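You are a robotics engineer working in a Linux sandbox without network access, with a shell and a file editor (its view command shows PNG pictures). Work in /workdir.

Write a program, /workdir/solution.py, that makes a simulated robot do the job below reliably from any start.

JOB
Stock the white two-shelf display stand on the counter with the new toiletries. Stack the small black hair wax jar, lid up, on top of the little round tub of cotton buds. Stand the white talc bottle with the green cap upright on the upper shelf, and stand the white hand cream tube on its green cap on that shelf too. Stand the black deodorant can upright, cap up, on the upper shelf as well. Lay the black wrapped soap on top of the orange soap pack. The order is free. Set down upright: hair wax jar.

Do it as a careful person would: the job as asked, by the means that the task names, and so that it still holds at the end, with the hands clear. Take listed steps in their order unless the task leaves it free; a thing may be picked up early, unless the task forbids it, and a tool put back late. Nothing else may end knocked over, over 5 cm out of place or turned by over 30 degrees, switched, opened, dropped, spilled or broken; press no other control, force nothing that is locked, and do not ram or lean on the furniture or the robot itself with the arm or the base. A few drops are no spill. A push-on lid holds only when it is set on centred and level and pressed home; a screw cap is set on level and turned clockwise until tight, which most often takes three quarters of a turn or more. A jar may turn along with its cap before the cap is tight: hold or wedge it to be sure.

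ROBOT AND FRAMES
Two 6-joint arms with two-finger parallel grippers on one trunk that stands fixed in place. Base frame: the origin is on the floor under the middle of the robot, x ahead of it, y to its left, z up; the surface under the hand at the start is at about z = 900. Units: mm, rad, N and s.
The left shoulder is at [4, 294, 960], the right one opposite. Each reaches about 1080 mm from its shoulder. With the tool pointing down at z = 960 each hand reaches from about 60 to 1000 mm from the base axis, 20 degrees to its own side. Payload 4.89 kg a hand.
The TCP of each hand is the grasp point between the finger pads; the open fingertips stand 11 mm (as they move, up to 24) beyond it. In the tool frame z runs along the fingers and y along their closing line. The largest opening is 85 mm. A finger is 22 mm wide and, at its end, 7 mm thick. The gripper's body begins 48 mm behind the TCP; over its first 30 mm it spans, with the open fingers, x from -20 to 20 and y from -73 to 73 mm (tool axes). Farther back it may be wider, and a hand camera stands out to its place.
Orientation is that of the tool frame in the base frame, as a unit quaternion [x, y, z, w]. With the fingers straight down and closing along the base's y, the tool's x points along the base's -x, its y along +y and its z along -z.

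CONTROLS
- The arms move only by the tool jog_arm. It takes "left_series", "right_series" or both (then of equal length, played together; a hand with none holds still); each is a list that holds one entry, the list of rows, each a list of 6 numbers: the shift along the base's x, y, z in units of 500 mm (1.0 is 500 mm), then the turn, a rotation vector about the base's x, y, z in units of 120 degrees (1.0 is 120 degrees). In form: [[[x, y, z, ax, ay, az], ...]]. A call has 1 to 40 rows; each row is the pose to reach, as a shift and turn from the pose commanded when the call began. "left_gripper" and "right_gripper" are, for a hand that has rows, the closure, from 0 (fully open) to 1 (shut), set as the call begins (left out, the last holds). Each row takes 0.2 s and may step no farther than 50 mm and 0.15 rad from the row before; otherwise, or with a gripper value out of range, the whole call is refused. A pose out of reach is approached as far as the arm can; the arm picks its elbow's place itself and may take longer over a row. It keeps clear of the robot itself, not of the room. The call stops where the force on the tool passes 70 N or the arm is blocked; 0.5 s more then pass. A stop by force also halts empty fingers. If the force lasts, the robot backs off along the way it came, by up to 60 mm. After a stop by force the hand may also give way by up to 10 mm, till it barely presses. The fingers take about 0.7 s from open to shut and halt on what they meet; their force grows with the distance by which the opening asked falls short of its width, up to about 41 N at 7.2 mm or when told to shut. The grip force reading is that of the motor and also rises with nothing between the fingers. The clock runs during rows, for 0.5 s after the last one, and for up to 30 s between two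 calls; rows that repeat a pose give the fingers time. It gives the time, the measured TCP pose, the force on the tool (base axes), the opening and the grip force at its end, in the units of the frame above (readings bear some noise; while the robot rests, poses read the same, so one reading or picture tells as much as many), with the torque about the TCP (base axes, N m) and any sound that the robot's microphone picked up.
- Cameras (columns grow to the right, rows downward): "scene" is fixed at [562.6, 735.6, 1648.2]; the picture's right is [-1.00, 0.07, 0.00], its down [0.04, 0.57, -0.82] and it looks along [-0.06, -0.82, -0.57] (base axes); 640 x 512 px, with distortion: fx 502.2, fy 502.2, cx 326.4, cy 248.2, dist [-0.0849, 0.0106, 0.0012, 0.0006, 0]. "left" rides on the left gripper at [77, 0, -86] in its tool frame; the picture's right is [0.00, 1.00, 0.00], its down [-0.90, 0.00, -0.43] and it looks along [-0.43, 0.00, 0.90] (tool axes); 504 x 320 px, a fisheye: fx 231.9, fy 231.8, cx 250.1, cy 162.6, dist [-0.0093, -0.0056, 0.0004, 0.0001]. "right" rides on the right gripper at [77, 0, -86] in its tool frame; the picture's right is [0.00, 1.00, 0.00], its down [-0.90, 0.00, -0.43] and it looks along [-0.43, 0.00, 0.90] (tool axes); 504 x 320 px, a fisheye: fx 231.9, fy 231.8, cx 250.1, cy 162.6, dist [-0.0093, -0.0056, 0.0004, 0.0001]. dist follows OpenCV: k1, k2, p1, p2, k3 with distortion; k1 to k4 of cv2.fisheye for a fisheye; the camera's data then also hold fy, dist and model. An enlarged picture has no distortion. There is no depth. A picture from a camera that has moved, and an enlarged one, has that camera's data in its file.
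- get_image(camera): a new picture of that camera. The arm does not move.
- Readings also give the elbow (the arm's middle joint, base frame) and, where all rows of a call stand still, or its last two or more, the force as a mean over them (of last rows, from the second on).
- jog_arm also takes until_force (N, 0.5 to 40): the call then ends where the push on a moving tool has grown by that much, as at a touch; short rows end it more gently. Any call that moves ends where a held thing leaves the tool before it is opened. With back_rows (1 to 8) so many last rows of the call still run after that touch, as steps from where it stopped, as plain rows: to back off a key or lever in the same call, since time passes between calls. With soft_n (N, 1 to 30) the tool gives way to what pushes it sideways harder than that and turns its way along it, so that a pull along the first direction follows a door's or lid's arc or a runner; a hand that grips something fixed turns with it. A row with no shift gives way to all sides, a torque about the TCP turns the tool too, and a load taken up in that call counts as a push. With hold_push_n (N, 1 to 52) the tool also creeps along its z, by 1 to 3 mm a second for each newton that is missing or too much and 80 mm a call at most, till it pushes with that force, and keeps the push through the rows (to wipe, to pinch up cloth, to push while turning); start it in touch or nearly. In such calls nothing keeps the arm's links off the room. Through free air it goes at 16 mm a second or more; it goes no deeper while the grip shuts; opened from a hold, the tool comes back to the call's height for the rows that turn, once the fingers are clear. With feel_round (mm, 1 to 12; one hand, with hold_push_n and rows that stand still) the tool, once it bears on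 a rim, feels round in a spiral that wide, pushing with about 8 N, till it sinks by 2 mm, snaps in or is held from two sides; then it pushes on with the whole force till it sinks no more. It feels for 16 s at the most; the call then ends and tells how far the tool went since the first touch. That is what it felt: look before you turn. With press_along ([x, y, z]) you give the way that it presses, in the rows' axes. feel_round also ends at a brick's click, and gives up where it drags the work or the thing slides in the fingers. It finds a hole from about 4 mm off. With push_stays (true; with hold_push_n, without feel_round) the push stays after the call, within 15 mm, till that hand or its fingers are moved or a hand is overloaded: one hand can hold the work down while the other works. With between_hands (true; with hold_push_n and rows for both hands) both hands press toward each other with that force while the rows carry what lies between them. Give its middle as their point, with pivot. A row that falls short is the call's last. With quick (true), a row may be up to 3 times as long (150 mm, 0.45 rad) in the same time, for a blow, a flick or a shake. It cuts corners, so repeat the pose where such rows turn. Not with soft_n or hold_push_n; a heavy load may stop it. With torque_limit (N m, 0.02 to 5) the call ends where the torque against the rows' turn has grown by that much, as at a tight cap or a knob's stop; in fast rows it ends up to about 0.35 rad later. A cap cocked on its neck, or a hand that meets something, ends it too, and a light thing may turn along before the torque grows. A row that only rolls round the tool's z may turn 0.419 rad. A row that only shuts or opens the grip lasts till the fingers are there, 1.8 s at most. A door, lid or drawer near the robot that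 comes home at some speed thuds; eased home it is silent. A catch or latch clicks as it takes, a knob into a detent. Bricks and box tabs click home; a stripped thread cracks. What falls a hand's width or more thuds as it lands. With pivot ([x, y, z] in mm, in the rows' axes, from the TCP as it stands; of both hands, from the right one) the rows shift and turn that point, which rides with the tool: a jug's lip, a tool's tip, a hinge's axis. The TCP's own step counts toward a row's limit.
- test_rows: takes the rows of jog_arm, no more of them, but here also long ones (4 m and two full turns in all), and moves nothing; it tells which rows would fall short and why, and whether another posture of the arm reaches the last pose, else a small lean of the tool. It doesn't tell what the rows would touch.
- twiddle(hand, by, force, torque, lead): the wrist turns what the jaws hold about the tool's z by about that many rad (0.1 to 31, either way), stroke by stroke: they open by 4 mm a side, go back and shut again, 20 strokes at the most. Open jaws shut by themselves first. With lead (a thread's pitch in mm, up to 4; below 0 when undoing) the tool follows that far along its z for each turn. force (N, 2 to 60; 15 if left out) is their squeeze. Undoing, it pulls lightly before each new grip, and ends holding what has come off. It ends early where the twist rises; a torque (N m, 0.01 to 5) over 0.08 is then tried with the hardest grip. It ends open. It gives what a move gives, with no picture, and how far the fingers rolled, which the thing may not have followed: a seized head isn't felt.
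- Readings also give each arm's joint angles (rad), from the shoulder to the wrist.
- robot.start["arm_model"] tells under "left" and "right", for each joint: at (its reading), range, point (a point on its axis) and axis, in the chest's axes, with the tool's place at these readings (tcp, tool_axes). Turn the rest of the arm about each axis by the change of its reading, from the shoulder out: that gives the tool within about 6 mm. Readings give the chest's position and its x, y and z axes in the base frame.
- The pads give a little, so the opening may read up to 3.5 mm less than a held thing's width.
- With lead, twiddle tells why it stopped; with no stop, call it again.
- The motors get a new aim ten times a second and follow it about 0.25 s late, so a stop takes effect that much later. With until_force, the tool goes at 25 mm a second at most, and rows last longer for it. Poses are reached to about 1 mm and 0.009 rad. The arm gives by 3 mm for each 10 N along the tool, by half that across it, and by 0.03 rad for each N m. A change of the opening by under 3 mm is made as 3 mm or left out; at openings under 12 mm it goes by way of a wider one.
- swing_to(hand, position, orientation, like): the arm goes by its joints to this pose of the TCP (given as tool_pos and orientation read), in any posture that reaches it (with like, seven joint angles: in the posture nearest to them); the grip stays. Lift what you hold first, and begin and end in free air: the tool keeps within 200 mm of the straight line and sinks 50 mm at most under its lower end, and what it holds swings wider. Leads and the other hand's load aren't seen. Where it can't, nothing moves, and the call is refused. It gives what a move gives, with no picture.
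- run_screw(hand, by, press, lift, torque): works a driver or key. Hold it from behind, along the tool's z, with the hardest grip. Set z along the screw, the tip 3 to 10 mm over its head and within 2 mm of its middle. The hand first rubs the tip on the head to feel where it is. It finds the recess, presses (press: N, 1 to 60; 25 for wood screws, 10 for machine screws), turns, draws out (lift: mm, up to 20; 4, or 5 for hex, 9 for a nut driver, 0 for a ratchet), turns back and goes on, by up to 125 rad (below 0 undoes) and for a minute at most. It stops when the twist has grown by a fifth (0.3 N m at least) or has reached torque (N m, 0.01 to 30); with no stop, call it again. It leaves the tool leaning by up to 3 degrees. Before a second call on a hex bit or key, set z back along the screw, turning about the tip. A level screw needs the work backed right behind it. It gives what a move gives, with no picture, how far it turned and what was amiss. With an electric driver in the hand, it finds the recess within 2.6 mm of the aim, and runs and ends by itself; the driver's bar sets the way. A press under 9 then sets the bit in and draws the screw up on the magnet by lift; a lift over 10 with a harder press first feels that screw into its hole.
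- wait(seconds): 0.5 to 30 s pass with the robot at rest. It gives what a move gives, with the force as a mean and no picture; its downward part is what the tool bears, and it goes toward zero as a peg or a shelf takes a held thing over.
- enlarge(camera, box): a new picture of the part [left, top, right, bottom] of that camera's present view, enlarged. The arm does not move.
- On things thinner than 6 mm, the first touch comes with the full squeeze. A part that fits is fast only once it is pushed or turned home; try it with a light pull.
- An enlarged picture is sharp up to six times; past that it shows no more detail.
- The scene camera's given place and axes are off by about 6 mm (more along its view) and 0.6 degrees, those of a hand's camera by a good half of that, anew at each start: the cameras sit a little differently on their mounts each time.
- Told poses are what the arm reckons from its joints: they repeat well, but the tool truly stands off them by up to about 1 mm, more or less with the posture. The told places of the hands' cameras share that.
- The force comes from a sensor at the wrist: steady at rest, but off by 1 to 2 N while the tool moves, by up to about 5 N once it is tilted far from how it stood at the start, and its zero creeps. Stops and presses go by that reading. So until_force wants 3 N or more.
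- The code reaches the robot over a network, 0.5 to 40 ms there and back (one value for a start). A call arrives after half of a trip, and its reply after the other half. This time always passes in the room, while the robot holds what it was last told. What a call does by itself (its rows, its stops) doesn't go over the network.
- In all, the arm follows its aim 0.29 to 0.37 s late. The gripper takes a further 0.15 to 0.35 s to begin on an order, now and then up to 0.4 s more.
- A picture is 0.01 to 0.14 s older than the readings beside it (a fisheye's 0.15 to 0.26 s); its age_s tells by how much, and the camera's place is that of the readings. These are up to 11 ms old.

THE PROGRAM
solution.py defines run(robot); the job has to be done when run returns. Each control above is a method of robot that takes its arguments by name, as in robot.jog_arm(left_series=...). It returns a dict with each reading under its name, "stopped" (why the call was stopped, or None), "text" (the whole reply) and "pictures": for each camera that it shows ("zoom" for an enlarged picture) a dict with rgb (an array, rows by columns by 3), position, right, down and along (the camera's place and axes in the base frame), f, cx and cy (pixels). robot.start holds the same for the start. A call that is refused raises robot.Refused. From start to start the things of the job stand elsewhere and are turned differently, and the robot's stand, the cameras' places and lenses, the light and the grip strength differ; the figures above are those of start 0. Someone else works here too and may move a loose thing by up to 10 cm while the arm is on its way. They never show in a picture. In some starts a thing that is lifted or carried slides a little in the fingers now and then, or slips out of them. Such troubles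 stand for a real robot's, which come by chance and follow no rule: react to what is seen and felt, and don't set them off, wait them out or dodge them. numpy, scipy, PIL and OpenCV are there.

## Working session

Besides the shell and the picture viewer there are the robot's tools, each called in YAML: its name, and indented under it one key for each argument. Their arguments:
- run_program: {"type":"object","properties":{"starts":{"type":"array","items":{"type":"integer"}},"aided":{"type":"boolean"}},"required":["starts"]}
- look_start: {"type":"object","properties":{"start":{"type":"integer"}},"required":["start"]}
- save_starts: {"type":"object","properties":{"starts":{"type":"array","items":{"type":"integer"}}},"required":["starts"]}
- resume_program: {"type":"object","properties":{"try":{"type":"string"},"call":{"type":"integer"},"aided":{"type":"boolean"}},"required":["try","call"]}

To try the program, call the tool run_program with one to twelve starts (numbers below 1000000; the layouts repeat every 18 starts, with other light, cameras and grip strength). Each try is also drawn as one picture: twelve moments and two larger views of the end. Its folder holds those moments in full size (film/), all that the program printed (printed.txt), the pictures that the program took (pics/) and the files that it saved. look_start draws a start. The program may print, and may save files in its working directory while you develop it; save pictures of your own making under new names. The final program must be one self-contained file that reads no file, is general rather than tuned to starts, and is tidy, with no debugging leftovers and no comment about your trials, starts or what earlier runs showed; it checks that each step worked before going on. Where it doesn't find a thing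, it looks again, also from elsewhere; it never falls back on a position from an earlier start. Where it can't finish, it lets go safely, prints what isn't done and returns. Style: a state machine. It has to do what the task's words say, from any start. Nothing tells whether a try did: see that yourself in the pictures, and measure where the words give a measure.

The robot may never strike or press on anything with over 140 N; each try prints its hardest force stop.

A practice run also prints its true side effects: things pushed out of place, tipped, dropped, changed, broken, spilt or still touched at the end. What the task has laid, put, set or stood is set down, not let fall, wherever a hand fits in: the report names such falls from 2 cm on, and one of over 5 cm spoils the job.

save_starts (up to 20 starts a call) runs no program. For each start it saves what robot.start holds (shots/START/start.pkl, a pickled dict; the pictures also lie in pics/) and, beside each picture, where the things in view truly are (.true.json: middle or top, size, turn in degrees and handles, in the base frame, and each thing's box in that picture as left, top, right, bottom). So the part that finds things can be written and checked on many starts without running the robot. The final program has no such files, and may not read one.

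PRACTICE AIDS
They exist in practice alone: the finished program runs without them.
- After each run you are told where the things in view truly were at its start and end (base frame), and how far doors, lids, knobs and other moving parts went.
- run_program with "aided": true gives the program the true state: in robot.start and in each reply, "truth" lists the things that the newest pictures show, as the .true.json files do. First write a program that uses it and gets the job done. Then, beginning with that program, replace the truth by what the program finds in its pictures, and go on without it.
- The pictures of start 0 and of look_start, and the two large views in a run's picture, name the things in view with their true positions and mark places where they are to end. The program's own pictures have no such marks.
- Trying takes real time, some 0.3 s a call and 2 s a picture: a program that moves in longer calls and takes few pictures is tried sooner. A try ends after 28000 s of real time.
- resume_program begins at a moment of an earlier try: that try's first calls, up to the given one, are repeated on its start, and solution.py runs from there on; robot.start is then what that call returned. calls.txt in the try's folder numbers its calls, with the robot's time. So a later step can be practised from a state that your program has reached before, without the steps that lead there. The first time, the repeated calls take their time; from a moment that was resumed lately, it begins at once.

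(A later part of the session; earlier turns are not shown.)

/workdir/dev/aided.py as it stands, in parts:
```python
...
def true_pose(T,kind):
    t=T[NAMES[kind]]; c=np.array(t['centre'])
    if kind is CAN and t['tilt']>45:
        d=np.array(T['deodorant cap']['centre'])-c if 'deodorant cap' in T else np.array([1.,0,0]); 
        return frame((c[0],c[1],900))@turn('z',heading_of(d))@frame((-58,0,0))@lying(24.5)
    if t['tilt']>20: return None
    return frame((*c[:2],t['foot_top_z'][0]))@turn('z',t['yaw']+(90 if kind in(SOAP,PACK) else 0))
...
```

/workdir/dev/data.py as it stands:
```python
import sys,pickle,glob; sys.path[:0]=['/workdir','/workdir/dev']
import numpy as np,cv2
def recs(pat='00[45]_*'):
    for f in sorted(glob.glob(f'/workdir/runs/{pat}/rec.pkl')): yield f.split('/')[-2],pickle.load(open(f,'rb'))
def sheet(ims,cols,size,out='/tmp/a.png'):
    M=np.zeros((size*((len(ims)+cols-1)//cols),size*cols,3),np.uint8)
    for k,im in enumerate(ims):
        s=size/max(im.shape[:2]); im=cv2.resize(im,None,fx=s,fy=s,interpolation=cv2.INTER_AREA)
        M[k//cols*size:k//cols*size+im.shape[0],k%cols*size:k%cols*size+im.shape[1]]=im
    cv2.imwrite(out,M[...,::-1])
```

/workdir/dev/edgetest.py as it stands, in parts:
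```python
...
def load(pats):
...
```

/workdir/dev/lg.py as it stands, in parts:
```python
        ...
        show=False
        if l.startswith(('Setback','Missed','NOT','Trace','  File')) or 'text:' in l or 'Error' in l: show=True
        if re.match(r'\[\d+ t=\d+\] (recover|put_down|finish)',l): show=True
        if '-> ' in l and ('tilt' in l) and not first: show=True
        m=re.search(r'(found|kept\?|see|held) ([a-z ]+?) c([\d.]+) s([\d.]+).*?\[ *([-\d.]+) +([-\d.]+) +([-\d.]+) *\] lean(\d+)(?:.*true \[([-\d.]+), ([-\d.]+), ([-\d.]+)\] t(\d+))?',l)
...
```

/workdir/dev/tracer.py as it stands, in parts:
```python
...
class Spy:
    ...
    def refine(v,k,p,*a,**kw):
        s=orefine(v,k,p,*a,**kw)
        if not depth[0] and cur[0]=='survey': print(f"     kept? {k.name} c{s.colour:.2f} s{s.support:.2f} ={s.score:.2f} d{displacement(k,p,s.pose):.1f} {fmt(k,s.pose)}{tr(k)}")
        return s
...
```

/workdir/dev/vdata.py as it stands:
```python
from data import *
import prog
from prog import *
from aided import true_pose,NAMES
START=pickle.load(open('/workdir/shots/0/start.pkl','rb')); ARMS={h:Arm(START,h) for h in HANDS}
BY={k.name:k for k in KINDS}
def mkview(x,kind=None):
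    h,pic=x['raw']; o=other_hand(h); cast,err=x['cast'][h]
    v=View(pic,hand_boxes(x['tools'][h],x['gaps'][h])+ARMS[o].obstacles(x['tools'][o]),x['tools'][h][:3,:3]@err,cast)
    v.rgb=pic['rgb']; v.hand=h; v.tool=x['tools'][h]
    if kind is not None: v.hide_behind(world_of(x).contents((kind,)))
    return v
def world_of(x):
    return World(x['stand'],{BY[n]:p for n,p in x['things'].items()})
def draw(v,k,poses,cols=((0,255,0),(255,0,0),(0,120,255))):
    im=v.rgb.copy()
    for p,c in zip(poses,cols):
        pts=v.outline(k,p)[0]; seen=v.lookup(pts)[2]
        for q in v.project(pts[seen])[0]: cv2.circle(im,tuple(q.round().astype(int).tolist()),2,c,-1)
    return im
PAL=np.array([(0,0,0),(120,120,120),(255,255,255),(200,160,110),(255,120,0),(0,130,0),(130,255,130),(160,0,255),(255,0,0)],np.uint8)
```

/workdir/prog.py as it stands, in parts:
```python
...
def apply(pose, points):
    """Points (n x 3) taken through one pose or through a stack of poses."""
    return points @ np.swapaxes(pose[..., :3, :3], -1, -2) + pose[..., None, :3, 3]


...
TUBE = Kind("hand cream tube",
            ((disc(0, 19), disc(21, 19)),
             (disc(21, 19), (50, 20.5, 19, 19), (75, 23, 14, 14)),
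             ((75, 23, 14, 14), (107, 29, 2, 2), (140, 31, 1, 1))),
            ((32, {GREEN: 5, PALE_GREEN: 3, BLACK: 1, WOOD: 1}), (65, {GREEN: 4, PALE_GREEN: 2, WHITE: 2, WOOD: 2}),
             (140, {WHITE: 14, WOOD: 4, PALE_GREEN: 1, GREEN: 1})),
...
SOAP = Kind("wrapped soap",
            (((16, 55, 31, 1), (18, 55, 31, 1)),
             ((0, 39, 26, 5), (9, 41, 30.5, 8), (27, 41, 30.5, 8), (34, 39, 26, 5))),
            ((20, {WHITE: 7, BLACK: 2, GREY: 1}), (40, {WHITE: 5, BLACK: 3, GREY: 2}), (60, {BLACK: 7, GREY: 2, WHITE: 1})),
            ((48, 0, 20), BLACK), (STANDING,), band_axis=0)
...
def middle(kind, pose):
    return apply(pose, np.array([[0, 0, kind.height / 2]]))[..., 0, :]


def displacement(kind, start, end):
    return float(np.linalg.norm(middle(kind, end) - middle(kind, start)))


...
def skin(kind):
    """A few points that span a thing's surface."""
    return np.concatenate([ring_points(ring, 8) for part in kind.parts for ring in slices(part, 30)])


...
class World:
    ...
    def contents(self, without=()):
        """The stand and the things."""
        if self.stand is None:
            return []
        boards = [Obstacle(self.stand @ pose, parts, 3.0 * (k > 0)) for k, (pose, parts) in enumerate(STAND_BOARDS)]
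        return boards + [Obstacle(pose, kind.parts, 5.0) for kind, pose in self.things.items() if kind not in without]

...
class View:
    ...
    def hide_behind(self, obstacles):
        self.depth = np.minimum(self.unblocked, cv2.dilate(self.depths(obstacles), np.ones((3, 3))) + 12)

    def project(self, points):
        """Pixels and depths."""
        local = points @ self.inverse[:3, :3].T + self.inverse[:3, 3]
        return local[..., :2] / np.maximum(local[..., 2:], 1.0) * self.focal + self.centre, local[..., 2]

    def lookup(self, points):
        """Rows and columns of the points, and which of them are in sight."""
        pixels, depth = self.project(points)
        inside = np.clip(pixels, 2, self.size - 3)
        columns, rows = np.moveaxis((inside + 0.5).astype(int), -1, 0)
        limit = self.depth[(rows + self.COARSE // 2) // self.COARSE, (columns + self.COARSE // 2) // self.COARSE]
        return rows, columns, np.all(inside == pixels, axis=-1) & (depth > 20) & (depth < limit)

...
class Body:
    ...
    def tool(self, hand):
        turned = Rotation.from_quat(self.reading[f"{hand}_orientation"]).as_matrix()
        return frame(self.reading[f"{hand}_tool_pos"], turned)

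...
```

run_program:
  starts: [63,64,65,68,69,70,71,72]
  aided: true

```text
start 63: the program ran to its end; ended at 386 s after 191 calls; force stops 0; side effects: talc was dropped, not set down; cream tube was dropped, not set down; deodorant was dropped, not set down; picture: runs/010_start63/film.png
truly, at the start (base frame, mm): hair wax jar middle [488.0, 230.0, 928.0], turned 90.0 degrees; cotton bud tub middle [836.0, 300.0, 1215.0], turned 90.0 degrees; talc bottle middle [557.0, -329.0, 981.0], turned -2.0 degrees; upper display shelf top [836.0, 100.0, 1174.0], turned 0.0 degrees; hand cream tube middle [547.0, 216.0, 970.0], turned -94.0 degrees; deodorant can middle [556.0, 340.0, 924.0], turned 90.0 degrees; wrapped soap middle [470.0, -90.0, 917.0], turned -169.0 degrees; laundry soap pack middle [786.0, -50.0, 929.0], turned 90.0 degrees; lid middle [580.0, 460.0, 1129.0], turned -100.0 degrees; talc cap middle [557.0, -329.0, 1055.0], turned -2.0 degrees
truly, at the end (base frame, mm): hair wax jar middle [832.0, 302.0, 1287.0], turned 30.0 degrees; cotton bud tub middle [836.0, 300.0, 1215.0], turned 90.0 degrees; talc bottle middle [834.0, -80.0, 1255.0], turned -177.0 degrees; upper display shelf top [836.0, 100.0, 1174.0], turned 0.0 degrees; hand cream tube middle [828.0, 40.0, 1244.0], turned 90.0 degrees; deodorant can middle [835.0, 160.0, 1232.0], turned -154.0 degrees; wrapped soap middle [786.0, -49.0, 963.0], turned -89.0 degrees; laundry soap pack middle [786.0, -50.0, 929.0], turned 90.0 degrees; lid middle [580.0, 460.0, 1129.0], turned -100.0 degrees
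truly, parts that move: light switch rocker turns from -7 (shut) to 7 (open) degrees: 7 at the start, 7 to 7 on the way, 7 at the end; top drawer unit drawer slides from 0 (shut) to 475 (open) mm: 0 at the start, 0 to 0 on the way, 0 at the end; second drawer unit drawer slides from 0 (shut) to 475 (open) mm: 0 at the start, 0 to 0 on the way, 0 at the end; right stock cupboard door turns from 0 (shut) to 108 (open) degrees: 0 at the start, 0 to 0 on the way, 0 at the end; left stock cupboard door turns from 0 (shut) to 108 (open) degrees: 0 at the start, 0 to 0 on the way, 0 at the end

start 64: the program ran to its end; ended at 349 s after 181 calls; force stops 0; side effects: none; picture: runs/010_start64/film.png
truly, at the start (base frame, mm): hair wax jar middle [538.0, 180.0, 928.0], turned 90.0 degrees; cotton bud tub middle [886.0, 250.0, 1215.0], turned 90.0 degrees; talc bottle middle [466.0, -190.0, 981.0], turned -3.0 degrees; upper display shelf top [886.0, 50.0, 1174.0], turned 0.0 degrees; hand cream tube middle [610.0, 89.0, 970.0], turned 90.0 degrees; deodorant can middle [606.0, 290.0, 924.0], turned 90.0 degrees; wrapped soap middle [596.0, -221.0, 917.0], turned 9.0 degrees; laundry soap pack middle [836.0, -100.0, 929.0], turned 90.0 degrees; talc cap middle [466.0, -190.0, 1055.0], turned -3.0 degrees
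truly, at the end (base frame, mm): hair wax jar middle [883.0, 249.0, 1287.0], turned 104.0 degrees; cotton bud tub middle [886.0, 250.0, 1215.0], turned 90.0 degrees; talc bottle middle [885.0, -114.0, 1255.0], turned 58.0 degrees; upper display shelf top [886.0, 50.0, 1174.0], turned 0.0 degrees; hand cream tube middle [884.0, -13.0, 1244.0], turned 75.0 degrees; deodorant can middle [885.0, 126.0, 1232.0], turned 94.0 degrees; wrapped soap middle [868.0, -79.0, 963.0], turned 95.0 degrees; laundry soap pack middle [870.0, -78.0, 929.0], turned 94.0 degrees
truly, parts that move: light switch rocker turns from -7 (shut) to 7 (open) degrees: 7 at the start, 7 to 7 on the way, 7 at the end; right stock cupboard door turns from 0 (shut) to 108 (open) degrees: 0 at the start, 0 to 0 on the way, 0 at the end; top drawer unit drawer slides from 0 (shut) to 475 (open) mm: 0 at the start, 0 to 0 on the way, 0 at the end; second drawer unit drawer slides from 0 (shut) to 475 (open) mm: 0 at the start, 0 to 0 on the way, 0 at the end
Setback: stopped in row 4 (left hand): the held thing left the tool; t;

start 65: the program ran to its end; ended at 385 s after 199 calls; force stops 0; side effects: deodorant was dropped, not set down; picture: runs/010_start65/film.png
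truly, at the start (base frame, mm): hair wax jar middle [538.0, 180.0, 928.0], turned 90.0 degrees; cotton bud tub middle [886.0, 250.0, 1215.0], turned 90.0 degrees; talc bottle middle [675.0, -304.0, 981.0], turned -51.0 degrees; upper display shelf top [886.0, 50.0, 1174.0], turned 0.0 degrees; hand cream tube middle [507.0, 27.0, 970.0], turned -6.0 degrees; deodorant can middle [606.0, 290.0, 924.0], turned 90.0 degrees; wrapped soap middle [653.0, 128.0, 917.0], turned 13.0 degrees; laundry soap pack middle [836.0, -100.0, 929.0], turned 90.0 degrees
truly, at the end (base frame, mm): hair wax jar middle [885.0, 250.0, 1287.0], turned 105.0 degrees; cotton bud tub middle [886.0, 250.0, 1215.0], turned 90.0 degrees; talc bottle middle [882.0, -133.0, 1255.0], turned -177.0 degrees; upper display shelf top [886.0, 50.0, 1174.0], turned 0.0 degrees; hand cream tube middle [884.0, -14.0, 1244.0], turned -88.0 degrees; deodorant can middle [638.0, 345.0, 924.0], turned -68.0 degrees; wrapped soap middle [837.0, -102.0, 963.0], turned -90.0 degrees; laundry soap pack middle [836.0, -100.0, 929.0], turned 90.0 degrees
truly, parts that move: light switch rocker turns from -7 (shut) to 7 (open) degrees: 7 at the start, 7 to 7 on the way, 7 at the end; top drawer unit drawer slides from 0 (shut) to 475 (open) mm: 0 at the start, 0 to 0 on the way, 0 at the end; left stock cupboard door turns from 0 (shut) to 108 (open) degrees: 0 at the start, 0 to 0 on the way, 0 at the end; second drawer unit drawer slides from 0 (shut) to 475 (open) mm: 0 at the start, 0 to 0 on the way, 0 at the end
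Setback: the right hand fell short; Setback: the right hand fell short; Setback: the orange soap pack is not where it was; NOT DONE: deodorant can upright on the upper shelf;

start 68: the program ran to its end; ended at 289 s after 148 calls; force stops 0; side effects: talc tipped; talc was dropped, not set down; picture: runs/010_start68/film.png
truly, at the start (base frame, mm): hair wax jar middle [538.0, 130.0, 928.0], turned 90.0 degrees; cotton bud tub middle [886.0, 200.0, 1215.0], turned 90.0 degrees; talc bottle middle [611.0, -297.0, 981.0], turned 130.0 degrees; upper display shelf top [886.0, 0.0, 1174.0], turned 0.0 degrees; hand cream tube middle [718.0, 49.0, 970.0], turned 90.0 degrees; deodorant can middle [606.0, 240.0, 924.0], turned 90.0 degrees; wrapped soap middle [692.0, -156.0, 917.0], turned 69.0 degrees; laundry soap pack middle [836.0, -150.0, 929.0], turned 90.0 degrees; lid middle [630.0, 360.0, 1129.0], turned -100.0 degrees; talc cap middle [611.0, -297.0, 1055.0], turned 130.0 degrees
truly, at the end (base frame, mm): hair wax jar middle [886.0, 200.0, 1287.0], turned 95.0 degrees; cotton bud tub middle [886.0, 200.0, 1215.0], turned 90.0 degrees; talc bottle middle [822.0, -243.0, 936.0], turned 101.0 degrees; upper display shelf top [886.0, 0.0, 1174.0], turned 0.0 degrees; hand cream tube middle [888.0, -58.0, 1244.0], turned 93.0 degrees; deodorant can middle [892.0, 79.0, 1232.0], turned 80.0 degrees; wrapped soap middle [838.0, -150.0, 963.0], turned 90.0 degrees; laundry soap pack middle [836.0, -150.0, 929.0], turned 90.0 degrees
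truly, parts that move: light switch rocker turns from -7 (shut) to 7 (open) degrees: 7 at the start, 7 to 7 on the way, 7 at the end; top drawer unit drawer slides from 0 (shut) to 475 (open) mm: 0 at the start, 0 to 0 on the way, 0 at the end; second drawer unit drawer slides from 0 (shut) to 475 (open) mm: 0 at the start, 0 to 0 on the way, 0 at the end
NOT DONE: talc bottle upright on the upper shelf;

start 69: the program ran to its end; ended at 448 s after 241 calls; force stops 0; side effects: none; picture: runs/010_start69/film.png
truly, at the start (base frame, mm): hair wax jar middle [488.0, 180.0, 928.0], turned 90.0 degrees; cotton bud tub middle [836.0, 250.0, 1215.0], turned 90.0 degrees; talc bottle middle [536.0, -360.0, 981.0], turned 84.0 degrees; upper display shelf top [836.0, 50.0, 1174.0], turned 0.0 degrees; hand cream tube middle [492.0, 116.0, 970.0], turned 172.0 degrees; deodorant can middle [556.0, 290.0, 924.0], turned 90.0 degrees; wrapped soap middle [478.0, -37.0, 917.0], turned 86.0 degrees; laundry soap pack middle [786.0, -100.0, 929.0], turned 90.0 degrees; lid middle [580.0, 410.0, 1129.0], turned -100.0 degrees
truly, at the end (base frame, mm): hair wax jar middle [834.0, 252.0, 1287.0], turned 90.0 degrees; cotton bud tub middle [836.0, 250.0, 1215.0], turned 90.0 degrees; talc bottle middle [832.0, -130.0, 1255.0], turned 93.0 degrees; upper display shelf top [836.0, 50.0, 1174.0], turned 0.0 degrees; hand cream tube middle [830.0, -9.0, 1244.0], turned -83.0 degrees; deodorant can middle [833.0, 131.0, 1232.0], turned 77.0 degrees; wrapped soap middle [787.0, -100.0, 963.0], turned 90.0 degrees; laundry soap pack middle [786.0, -100.0, 929.0], turned 90.0 degrees; lid middle [580.0, 410.0, 1129.0], turned -100.0 degrees
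truly, parts that move: light switch rocker turns from -7 (shut) to 7 (open) degrees: 7 at the start, 7 to 7 on the way, 7 at the end; top drawer unit drawer slides from 0 (shut) to 475 (open) mm: 0 at the start, 0 to 0 on the way, 0 at the end; second drawer unit drawer slides from 0 (shut) to 475 (open) mm: 0 at the start, 0 to 0 on the way, 0 at the end; left stock cupboard door turns from 0 (shut) to 108 (open) degrees: 0 at the start, 0 to 0 on the way, 0 at the end
Setback: the orange soap pack is not where it was;

start 70: the program ran to its end; ended at 651 s after 360 calls; force stops 0; side effects: deodorant was dropped, not set down; talc was dropped, not set down; picture: runs/010_start70/film.png
truly, at the start (base frame, mm): hair wax jar middle [488.0, 130.0, 928.0], turned 90.0 degrees; cotton bud tub middle [836.0, 200.0, 1215.0], turned 90.0 degrees; talc bottle middle [561.0, -208.0, 981.0], turned -144.0 degrees; upper display shelf top [836.0, 0.0, 1174.0], turned 0.0 degrees; hand cream tube middle [440.0, -29.0, 970.0], turned 76.0 degrees; deodorant can middle [556.0, 240.0, 924.0], turned 90.0 degrees; wrapped soap middle [601.0, 3.0, 917.0], turned 134.0 degrees; laundry soap pack middle [786.0, -150.0, 929.0], turned 90.0 degrees; lid middle [580.0, 360.0, 1129.0], turned -100.0 degrees; talc cap middle [561.0, -208.0, 1055.0], turned -144.0 degrees
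truly, at the end (base frame, mm): hair wax jar middle [834.0, 201.0, 1287.0], turned 105.0 degrees; cotton bud tub middle [836.0, 200.0, 1215.0], turned 90.0 degrees; talc bottle middle [831.0, -184.0, 1255.0], turned -121.0 degrees; upper display shelf top [836.0, 0.0, 1174.0], turned 0.0 degrees; hand cream tube middle [440.0, -29.0, 970.0], turned 76.0 degrees; deodorant can middle [834.0, 76.0, 1232.0], turned 116.0 degrees; wrapped soap middle [830.0, -127.0, 963.0], turned 88.0 degrees; laundry soap pack middle [827.0, -126.0, 929.0], turned 88.0 degrees
truly, parts that move: light switch rocker turns from -7 (shut) to 7 (open) degrees: 7 at the start, 7 to 7 on the way, 7 at the end; right stock cupboard door turns from 0 (shut) to 108 (open) degrees: 0 at the start, 0 to 0 on the way, 0 at the end; top drawer unit drawer slides from 0 (shut) to 475 (open) mm: 0 at the start, 0 to 0 on the way, 0 at the end; second drawer unit drawer slides from 0 (shut) to 475 (open) mm: 0 at the start, 0 to 0 on the way, 0 at the end
NOT DONE: hand cream tube on its cap on the upper shelf;

start 71: the program ran to its end; ended at 624 s after 311 calls; force stops 0; side effects: none; picture: runs/010_start71/film.png
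truly, at the start (base frame, mm): hair wax jar middle [438.0, 180.0, 928.0], turned 90.0 degrees; cotton bud tub middle [786.0, 250.0, 1215.0], turned 90.0 degrees; talc bottle middle [655.0, -310.0, 981.0], turned -146.0 degrees; upper display shelf top [786.0, 50.0, 1174.0], turned 0.0 degrees; hand cream tube middle [572.0, 122.0, 970.0], turned 125.0 degrees; deodorant can middle [506.0, 290.0, 924.0], turned 90.0 degrees; wrapped soap middle [468.0, -161.0, 917.0], turned -97.0 degrees; laundry soap pack middle [736.0, -100.0, 929.0], turned 90.0 degrees; lid middle [530.0, 410.0, 1129.0], turned -100.0 degrees
truly, at the end (base frame, mm): hair wax jar middle [785.0, 250.0, 1287.0], turned 105.0 degrees; cotton bud tub middle [786.0, 250.0, 1215.0], turned 90.0 degrees; talc bottle middle [790.0, -130.0, 1255.0], turned -4.0 degrees; upper display shelf top [786.0, 50.0, 1174.0], turned 0.0 degrees; hand cream tube middle [781.0, -9.0, 1244.0], turned -91.0 degrees; deodorant can middle [787.0, 131.0, 1232.0], turned -45.0 degrees; wrapped soap middle [735.0, -101.0, 963.0], turned -91.0 degrees; laundry soap pack middle [736.0, -100.0, 929.0], turned 90.0 degrees; lid middle [530.0, 410.0, 1129.0], turned -100.0 degrees
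truly, parts that move: light switch rocker turns from -7 (shut) to 7 (open) degrees: 7 at the start, 7 to 7 on the way, 7 at the end; top drawer unit drawer slides from 0 (shut) to 475 (open) mm: 0 at the start, 0 to 0 on the way, 0 at the end; second drawer unit drawer slides from 0 (shut) to 475 (open) mm: 0 at the start, 0 to 0 on the way, 0 at the end; right stock cupboard door turns from 0 (shut) to 108 (open) degrees: 0 at the start, 0 to 0 on the way, 0 at the end; left stock cupboard door turns from 0 (shut) to 108 (open) degrees: 0 at the start, 0 to 0 on the way, 0 at the end
e right hand fell short; Setback: stopped in row 4 (left hand): the held thing left the tool; t; Setback: the left hand fell short; Setback: the hair wax jar did not come to rest where it should; Setback: the hair wax jar did not come to rest where it should;

start 72: the program ran to its end; ended at 374 s after 192 calls; force stops 0; side effects: none; picture: runs/010_start72/film.png
truly, at the start (base frame, mm): hair wax jar middle [438.0, 130.0, 928.0], turned 90.0 degrees; cotton bud tub middle [786.0, 200.0, 1215.0], turned 90.0 degrees; talc bottle middle [371.0, -420.0, 981.0], turned -10.0 degrees; upper display shelf top [786.0, 0.0, 1174.0], turned 0.0 degrees; hand cream tube middle [575.0, 32.0, 970.0], turned -167.0 degrees; deodorant can middle [506.0, 240.0, 924.0], turned 90.0 degrees; wrapped soap middle [541.0, -137.0, 917.0], turned 38.0 degrees; laundry soap pack middle [736.0, -150.0, 929.0], turned 90.0 degrees; lid middle [530.0, 360.0, 1129.0], turned -100.0 degrees; talc cap middle [371.0, -420.0, 1055.0], turned -10.0 degrees
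truly, at the end (base frame, mm): hair wax jar middle [787.0, 200.0, 1287.0], turned -92.0 degrees; cotton bud tub middle [786.0, 200.0, 1215.0], turned 90.0 degrees; talc bottle middle [783.0, -179.0, 1255.0], turned 66.0 degrees; upper display shelf top [786.0, 0.0, 1174.0], turned 0.0 degrees; hand cream tube middle [785.0, -59.0, 1244.0], turned -89.0 degrees; deodorant can middle [783.0, 81.0, 1232.0], turned 94.0 degrees; wrapped soap middle [738.0, -150.0, 963.0], turned 90.0 degrees; laundry soap pack middle [736.0, -150.0, 929.0], turned 90.0 degrees; lid middle [530.0, 360.0, 1129.0], turned -100.0 degrees
truly, parts that move: light switch rocker turns from -7 (shut) to 7 (open) degrees: 7 at the start, 7 to 7 on the way, 7 at the end; top drawer unit drawer slides from 0 (shut) to 475 (open) mm: 0 at the start, 0 to 0 on the way, 0 at the end; second drawer unit drawer slides from 0 (shut) to 475 (open) mm: 0 at the start, 0 to 0 on the way, 0 at the end; left stock cupboard door turns from 0 (shut) to 108 (open) degrees: 0 at the start, 0 to 0 on the way, 0 at the end
```

```bash
cd /workdir; sed -i "s/if '-> ' in l and ('tilt' in l) and not first: show=True/if '-> ' in l and 'tilt' in l and '-v' in sys.argv: show=True/; s/(recover|put_down|finish)/(put_down)/; s/ or 'text:' in l or/ or/" dev/lg.py; python3 dev/lg.py '010_start6[4589]'
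```

```text
== 010_start64
Setback (injected drop) talc bottle [ 755. -134. 1311.]
Setback: injected
 kept? wrapped soap c0.81 s0.63 =0.52 d15.7 [ 592. -238. 917.] lean0 yaw96 | true [590, -256, 917] t0 y3.0
 found talc bottle c0.92 s0.89 =0.81 [ 573. -144. 924.] lean90 yaw-174 | true [574, -140, 924] t90 y-84.0
 kept? orange soap pack c0.77 s0.37 =0.28 d23.6 [818. -89. 929.] lean0 yaw4 | true [870, -78, 929] t0 y94.0
 found orange soap pack c0.92 s0.87 =0.80 [870. -82. 929.] lean0 yaw5 | true [870, -78, 929] t0 y94.0
 see wrapped soap c0.86 s0.69 d7.2 a3 [ 590. -245. 917.] lean0 yaw93 | true [590, -256, 917] t0 y3.0
Setback (injected drop) wrapped soap [ 622. -197. 960.]
Setback: injected
 found wrapped soap c0.86 s0.79 =0.68 [ 606. -241. 917.] lean0 yaw104 | true [605, -239, 917] t0 y14.0
Setback: stopped in row 4 (left hand): the held thing left the tool
 found wrapped soap c0.85 s0.80 =0.68 [ 607. -241. 917.] lean0 yaw104 | true [605, -239, 917] t0 y14.0
== 010_start65
Setback (injected drop) deodorant can [ 768. 127. 1314.]
Setback: injected
 found deodorant can c0.86 s0.91 =0.78 [644. 344. 924.] lean90 yaw20 | true [638, 345, 924] t90 y-68.0
Setback: the right hand fell short
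Setback: the right hand fell short
 kept? wrapped soap c0.26 s0.18 =0.05 d16.4 [649. 145. 917.] lean0 yaw89 | true [632, 74, 917] t0 y4.0
 found wrapped soap c0.90 s0.80 =0.72 [632. 72. 917.] lean0 yaw94 | true [632, 74, 917] t0 y4.0
Setback (injected drop) wrapped soap [649. 31. 960.]
Setback: injected
 found wrapped soap c0.90 s0.76 =0.69 [660. 27. 917.] lean0 yaw60 | true [662, 32, 917] t0 y-30.0
 see orange soap pack c0.60 s0.00 d4.7 a0 [ 837. -104. 929.] lean0 yaw0 | true [836, -100, 929] t0 y90.0
Setback: the orange soap pack is not where it was
 found orange soap pack c0.99 s0.86 =0.85 [ 833. -104. 929.] lean0 yaw0 | true [836, -100, 929] t0 y90.0
NOT DONE: deodorant can upright on the upper shelf
== 010_start68
 found wrapped soap c0.69 s0.54 =0.37 [ 709. -159. 917.] lean0 yaw-20 | true [692, -156, 917] t0 y69.0
 found wrapped soap c0.70 s0.51 =0.36 [ 709. -159. 917.] lean0 yaw-19 | true [692, -156, 917] t0 y69.0
Setback (injected drop) talc bottle [ 724. -188. 1080.]
Setback: injected
 found talc bottle c0.93 s0.87 =0.81 [ 826. -241. 936.] lean90 yaw11 | true [822, -243, 936] t90 y101.0
 sag deodorant can 5.3 true 7.1 tilt 5
 touch 10.0
NOT DONE: talc bottle upright on the upper shelf
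== 010_start69
Setback (injected drop) talc bottle [ 620. -204. 1102.]
Setback: injected
 found talc bottle c0.90 s0.85 =0.76 [ 656. -217. 924.] lean90 yaw-64 | true [656, -216, 924] t90 y26.0
Setback (injected drop) hand cream tube [620. 34. 994.]
Setback: injected
[67 t=137] put_down_here hand cream tube left gap 58.0 at [620. 34. 995.]
 found hand cream tube c0.94 s0.62 =0.59 [612. 42. 970.] lean0 yaw47 | true [612, 41, 970] t0 y-127.0
Setback (injected drop) hair wax jar [ 666. 242. 1010.]
Setback: injected
 found hair wax jar c0.89 s0.89 =0.80 [665. 243. 929.] lean0 yaw0 | true [664, 242, 928] t0 y89.0
Setback (injected drop) wrapped soap [ 651. -102. 960.]
Setback: injected
 found wrapped soap c0.88 s0.68 =0.60 [660. -74. 917.] lean0 yaw1 | true [658, -75, 917] t0 y91.0
 see orange soap pack c0.60 s0.00 d7.4 a0 [ 790. -102. 929.] lean0 yaw1 | true [786, -100, 929] t0 y90.0
Setback: the orange soap pack is not where it was
 found orange soap pack c0.98 s0.82 =0.80 [ 783. -100. 929.] lean0 yaw0 | true [786, -100, 929] t0 y90.0
```

```bash
cd /workdir; python3 dev/lg.py '010_start7[01]' | cut -c1-135
```

```text
== 010_start70
 found hand cream tube c0.46 s0.27 =0.13 [575. 465. 920.] lean90 yaw99 | true [440, -29, 970] t0 y76.0
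 found hand cream tube c0.44 s0.44 =0.19 [525. 512. 920.] lean90 yaw-175 | true [440, -29, 970] t0 y76.0
 found hand cream tube c0.43 s0.32 =0.14 [584. 416. 970.] lean0 yaw128 | true [440, -29, 970] t0 y76.0
Setback (injected drop) talc bottle [ 714. -183. 1330.]
Setback: injected
 found talc bottle c0.91 s0.86 =0.78 [ 521. -277. 924.] lean90 yaw-177 | true [522, -274, 924] t90 y92.0
 found hand cream tube c0.68 s0.23 =0.16 [ 445. -252. 970.] lean0 yaw129 | true [440, -29, 970] t0 y76.0
 kept? orange soap pack c0.66 s0.23 =0.15 d25.0 [ 764. -136. 929.] lean0 yaw17 | true [827, -126, 929] t0 y88.0
 found hand cream tube c0.68 s0.23 =0.16 [ 445. -252. 970.] lean0 yaw129 | true [440, -29, 970] t0 y76.0
 found orange soap pack c0.89 s0.82 =0.73 [ 822. -129. 929.] lean0 yaw-1 | true [827, -126, 929] t0 y88.0
 found hand cream tube c0.57 s0.24 =0.14 [573. 516. 970.] lean0 yaw17 | true [440, -29, 970] t0 y76.0
 found hand cream tube c0.56 s0.18 =0.10 [547. 516. 970.] lean0 yaw91 | true [440, -29, 970] t0 y76.0
 sag talc bottle -12.0 true -0.9 tilt 0
Setback (injected drop) deodorant can [ 608. 190. 1085.]
Setback: injected
 found deodorant can c0.93 s0.84 =0.78 [736. 174. 936.] lean90 yaw-5 | true [731, 179, 936] t90 y86.0
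 found hand cream tube c0.47 s0.32 =0.15 [585. 419. 970.] lean0 yaw135 | true [440, -29, 970] t0 y76.0
 found hand cream tube c0.44 s0.39 =0.17 [577. 506. 920.] lean90 yaw-6 | true [440, -29, 970] t0 y76.0
 found hand cream tube c0.44 s0.34 =0.15 [583. 416. 970.] lean0 yaw129 | true [440, -29, 970] t0 y76.0
Setback (injected drop) wrapped soap [ 690. -126. 1010.]
Setback: injected
 found hand cream tube c0.47 s0.23 =0.11 [580. 417. 970.] lean0 yaw119 | true [440, -29, 970] t0 y76.0
 found wrapped soap c0.89 s0.69 =0.61 [ 655. -127. 917.] lean0 yaw45 | true [656, -123, 917] t0 y133.0
 found hand cream tube c0.46 s0.37 =0.17 [595. 506. 920.] lean90 yaw-8 | true [440, -29, 970] t0 y76.0
 found hand cream tube c0.43 s0.32 =0.14 [582. 416. 970.] lean0 yaw129 | true [440, -29, 970] t0 y76.0
 sag deodorant can 0.7 true 11.4 tilt 90
 touch 16.4
 found hand cream tube c0.48 s0.33 =0.16 [585. 416. 970.] lean0 yaw134 | true [440, -29, 970] t0 y76.0
 found hand cream tube c0.53 s0.26 =0.14 [575. 516. 970.] lean0 yaw19 | true [440, -29, 970] t0 y76.0
 found hand cream tube c0.43 s0.33 =0.14 [582. 415. 970.] lean0 yaw128 | true [440, -29, 970] t0 y76.0
 found hand cream tube c0.49 s0.26 =0.13 [590. 465. 920.] lean90 yaw96 | true [440, -29, 970] t0 y76.0
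 found hand cream tube c0.48 s0.38 =0.18 [585. 508. 920.] lean90 yaw-7 | true [440, -29, 970] t0 y76.0
 found hand cream tube c0.43 s0.33 =0.14 [582. 416. 970.] lean0 yaw128 | true [440, -29, 970] t0 y76.0
NOT DONE: hand cream tube on its cap on the upper shelf
== 010_start71
Setback (injected drop) talc bottle [ 636. -175. 1072.]
Setback: injected
 found talc bottle c0.93 s0.78 =0.72 [ 577. -201. 935.] lean90 yaw-161 | true [578, -201, 935] t90 y107.0
 touch 6.0
Setback (injected drop) hand cream tube [ 670. -9. 1249.]
Setback: injected
 found hand cream tube c0.84 s0.86 =0.72 [582. -79. 920.] lean90 yaw-138 | true [579, -82, 913] t99 y133.0
 see hand cream tube c0.82 s0.78 d0.9 a1 [582. -79. 920.] lean90 yaw-137 | true [579, -82, 913] t99 y133.0
Setback (injected drop) deodorant can [ 618. 115. 1067.]
Setback: injected
 found deodorant can c0.86 s0.85 =0.73 [472. 130. 924.] lean90 yaw-176 | true [477, 131, 924] t90 y94.0
 touch 10.7
Setback (injected drop) hair wax jar [ 643. 251. 1045.]
Setback: injected
 found hair wax jar c0.91 s0.88 =0.80 [733. 264. 934.] lean92 yaw7 | true [728, 263, 935] t94 y100.0
Setback: the right hand fell short
[187 t=402] put_down_here hair wax jar ASIDE right gap 42.5 at [ 399. 157. 1038.]
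 found hair wax jar c0.95 s0.70 =0.66 [394. 150. 922.] lean92 yaw-179 | true [389, 149, 923] t94 y92.0
Setback: stopped in row 4 (left hand): the held thing left the tool
Setback: the left hand fell short
 found hair wax jar c0.95 s0.81 =0.77 [397. 149. 922.] lean92 yaw-1 | true [393, 148, 922] t93 y91.0
 sag hair wax jar 0.0 true 41.8 tilt 22
Setback: the hair wax jar did not come to rest where it should
 sag hair wax jar 0.0 true 41.3 tilt 22
Setback: the hair wax jar did not come to rest where it should
[256 t=541] put_down_here hair wax jar ASIDE left gap 41.9 at [474. 152. 981.]
 found hair wax jar c0.96 s0.94 =0.90 [506. 150. 929.] lean0 yaw0 | true [504, 150, 928] t0 y90.0
```

```bash
cd /workdir/dev; cat > /tmp/t.py <<'E'
import sys; sys.path[:0]=['/workdir/dev']
from vdata import *
ims=[]
for run,k in (('010_start70',TUBE),('010_start68',SOAP)):
    R=pickle.load(open(f'/workdir/runs/{run}/rec.pkl','rb')); S=[x for x in R if x['tag']=='survey'][:6]; t=true_pose(S[-1]['truth'],k)
    V=[mkview(x) for x in S]; print(run,S[0]['cast'],S[-1]['cast'])
    W=world_of([x for x in R if x['tag']=='survey'][7])
    for v in V: v.hide_behind(W.contents((k,)))
    s=refine(V,k,t); print(s.colour,s.support,displacement(k,t,s.pose))
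    n=0
    for v in V:
        f=v.lookup(apply(t,skin(k)))[2].mean()
        if f>0.15 and n<2:
            n+=1; s=refine([v],k,t); print('  ',v.hand,v.tool[:3,3].round(),round(f,2),round(s.colour,2),round(s.support,2))
            c=v.project(middle(k,t))[0].astype(int); a,b=max(0,c[1]-70),max(0,c[0]-70)
            ims+=[cv2.resize(draw(v,k,[])[a:a+140,b:b+140],(420,420)),cv2.resize(PAL[v.colours][a:a+140,b:b+140],(420,420),interpolation=0)]
sheet(ims,4,340)
E
python3 /tmp/t.py
```

```text
010_start70 {'left': (array([ 0.04219854, -0.04575022]), array([ 3.38500856,  4.25      , -4.8326201 ])), 'right': (array([ 0.04988873, -0.06534465]), array([-2.95285284, -1.26091244,  0.90319429]))} {'left': (array([ 0.04219854, -0.04575022]), array([ 3.38500856,  4.25      , -4.8326201 ])), 'right': (array([ 0.04988873, -0.06534465]), array([-2.95285284, -1.26091244,  0.90319429]))}
0.638183763020918 0.651366802470099 1.4907119849998673
   right [ 489. -130. 1400.] 1.0 0.69 0.57
   left [ 505.  130. 1400.] 1.0 0.65 0.79
010_start68 {'left': (array([ 0.00771797, -0.02399023]), array([-0.65525179, -0.77080632, -5.48078486])), 'right': (array([ 0.06165159, -0.04771908]), array([2.07741877, 0.24354844, 3.20156452]))} {'left': (array([ 0.00771797, -0.02399023]), array([-0.65525179, -0.77080632, -5.48078486])), 'right': (array([ 0.06165159, -0.04771908]), array([2.07741877, 0.24354844, 3.20156452]))}
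0.7763761182194486 0.7565404536194559 2.8674417556809275
   right [ 505. -130. 1400.] 1.0 0.7 0.78
   right [ 618. -169. 1450.] 0.5 0.81 0.88
```

View /tmp/a.png

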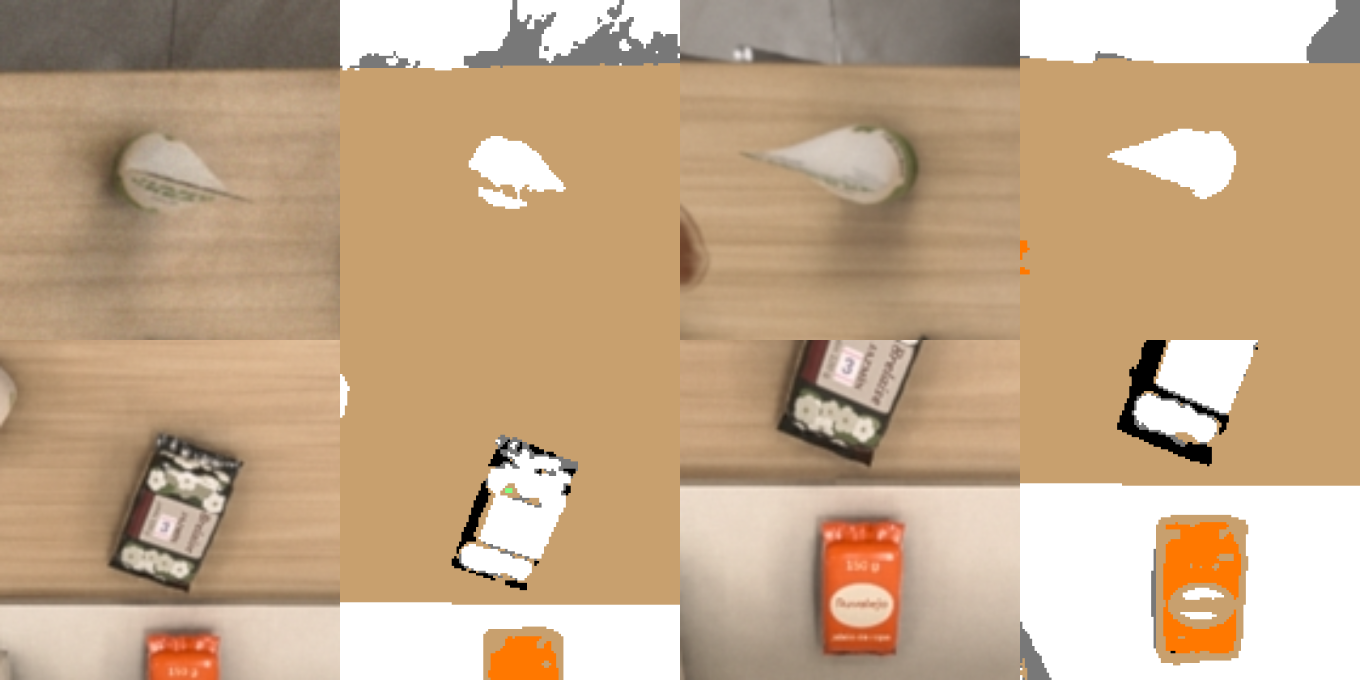

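```bash
cd /workdir; grep -h -B4 -A2 'fell short' runs/010_start65/log.txt runs/010_start71/log.txt | grep -v 'kept\|found' | cut -c1-260
```

```text
[89 t=186] approach wrapped soap left gap 79.6 at [ 812.  251. 1375.]
[91 t=196] aim wrapped soap right gap 85.3 at [ 663.   78. 1002.]
     see wrapped soap c0.84 s0.77 d2.3 a0 [653. 129. 917.] lean0 yaw102 | true [653.0, 128.0, 917.0] t0 y13.0
[92 t=196] reach wrapped soap right gap 85.3 at [ 663.   78. 1002.]
Setback: the right hand fell short
[93 t=198] recover wrapped soap right gap 84.4 at [653. 126. 944.]
[93 t=198] back_off wrapped soap right gap 84.4 at [653. 126. 944.]
Setback: the right hand fell short
[95 t=203] recover wrapped soap right gap 85.3 at [ 657.  115. 1058.]
[95 t=203] back_off wrapped soap right gap 85.3 at [ 657.  115. 1058.]
--
     see hair wax jar c0.75 s0.77 d0.7 a0 [735. 264. 934.] lean92 yaw7 | true [728.0, 263.0, 935.0] t94 y100.0
[183 t=393] grasp hair wax jar ASIDE right gap 79.0 at [738. 265. 943.]
[185 t=397] carry hair wax jar ASIDE right gap 42.5 at [738. 265. 977.]
   text: 186 right hand out of reach, approached as far as the arm can: row 13 (row 13: the arm would meet the other arm; short by 17.0 mm and 0.0 rad)
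Setback: the right hand fell short
[186 t=401] recover hair wax jar ASIDE right gap 42.5 at [ 399.  157. 1038.]
[187 t=402] put_down_here hair wax jar ASIDE right gap 42.5 at [ 399.  157. 1038.]
--
   stop: 215 stopped in row 4 (left hand): the held thing left the tool; the commanded pose is now the measured one
Setback: stopped in row 4 (left hand): the held thing left the tool; the commanded pose is now the measured one
[215 t=466] recover hair wax jar left gap 35.6 at [395. 149. 963.]
[216 t=467] back_off hair wax jar left gap 0.0 at [397. 150. 970.]
Setback: the left hand fell short
[218 t=473] recover hair wax jar left gap 79.0 at [ 412.  149. 1092.]
[218 t=473] back_off hair wax jar left gap 79.0 at [ 412.  149. 1092.]
```

```bash
cd /workdir; for s in bring_in check_hold; do echo $s; grep -h -A2 "\] $s" runs/010_*/log.txt | grep 'see' | awk '{print $2,$5,$6,$7}' | sort | tr '\n' ';'; echo; done; grep -h ' sag ' runs/010_*/log.txt | awk '{print substr($2,1,4),$(NF-4),$(NF-2),$NF}' | sort | tr '\n' ';'; grep -h touch runs/010_*/log.txt | awk '{printf "%s ",$2}'
```

```text
bring_in
cotton c0.92 s0.57 d1.5;cotton c0.92 s0.67 d0.9;cotton c0.95 s0.69 d0.0;cotton c0.96 s0.64 d0.7;cotton c0.97 s0.71 d1.5;cotton c0.98 s0.56 d0.7;cotton c0.98 s0.60 d1.5;cotton c0.98 s0.68 d0.9;cotton c0.99 s0.59 d0.0;orange c0.72 s0.87 d2.3;orange c0.78 s0.87 d0.7;orange c0.80 s0.90 d1.3;orange c0.82 s0.88 d0.7;orange c0.84 s0.87 d0.7;orange c0.84 s0.89 d1.8;orange c0.86 s0.88 d0.7;orange c0.90 s0.87 d1.3;
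check_hold
cotton c0.96 s0.67 d3.9;cotton c0.98 s0.68 d4.3;cotton c0.99 s0.60 d3.0;cotton c0.99 s0.66 d4.6;cotton c0.99 s0.67 d1.3;cotton c0.99 s0.69 d2.1;cotton c0.99 s0.69 d4.0;cotton c0.99 s0.71 d2.1;cotton c0.99 s0.72 d3.8;orange c0.60 s0.00 d4.7;orange c0.60 s0.00 d7.4;orange c0.62 s0.91 d4.8;orange c0.64 s0.88 d4.0;orange c0.73 s0.81 d2.4;orange c0.73 s0.84 d4.0;orange c0.75 s0.88 d3.1;orange c0.90 s0.86 d3.0;orange c0.93 s0.89 d8.7;orange c0.94 s0.89 d0.7;orange c0.97 s0.86 d0.7;
deod -0.7 -0.2 1;deod -0.7 -0.7 0;deod -2.0 -0.9 0;deod -2.7 -0.5 0;deod 0.0 2.0 0;deod 0.7 11.4 90;deod 3.3 5.0 1;deod 5.3 7.1 5;hair -0.7 0.2 1;hair -0.7 0.9 0;hair -1.3 -0.1 0;hair -2.0 -0.8 0;hair -2.0 0.2 1;hair -2.7 -0.5 0;hair 0.0 41.3 22;hair 0.0 41.8 22;hair 0.7 4.0 2;hair 2.0 3.7 3;hand -0.7 1.0 1;hand -1.3 0.6 0;hand -2.0 -0.6 0;hand -5.3 -0.0 9;hand -6.0 -1.1 9;hand 0.0 -0.6 0;hand 0.0 0.3 0;hand 34.0 35.1 1;hand 6.0 1.9 1;talc -12.0 -0.9 0;talc -2.7 0.9 0;talc 0.0 0.7 0;talc 0.0 1.5 1;talc 0.0 2.2 1;talc 0.0 6.3 3;talc 2.0 2.0 0;wrap -0.7 -0.1 0;wrap -0.7 -0.2 0;wrap -0.7 0.1 0;wrap -0.7 0.7 1;wrap -1.3 0.2 0;wrap -1.3 0.4 1;wrap 0.0 0.1 0;wrap 0.0 0.1 0;wrap 0.0 1.0 0;wrap 0.7 -0.2 0;wrap 0.7 1.3 0;wrap 1.3 0.7 1;wrap 1.3 1.0 0;1.8 -0.8 0.7 -0.3 0.3 2.0 0.8 -0.4 0.7 -0.2 0.5 0.2 0.7 0.2 0.2 2.3 10.0 0.1 1.1 1.5 -0.6 -0.9 0.2 0.5 -0.3 -0.9 -0.3 0.6 16.4 -0.3 6.0 -1.5 10.7 -0.4 3.4 0.3 1.2 0.8 1.9 3.6 0.6 
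```

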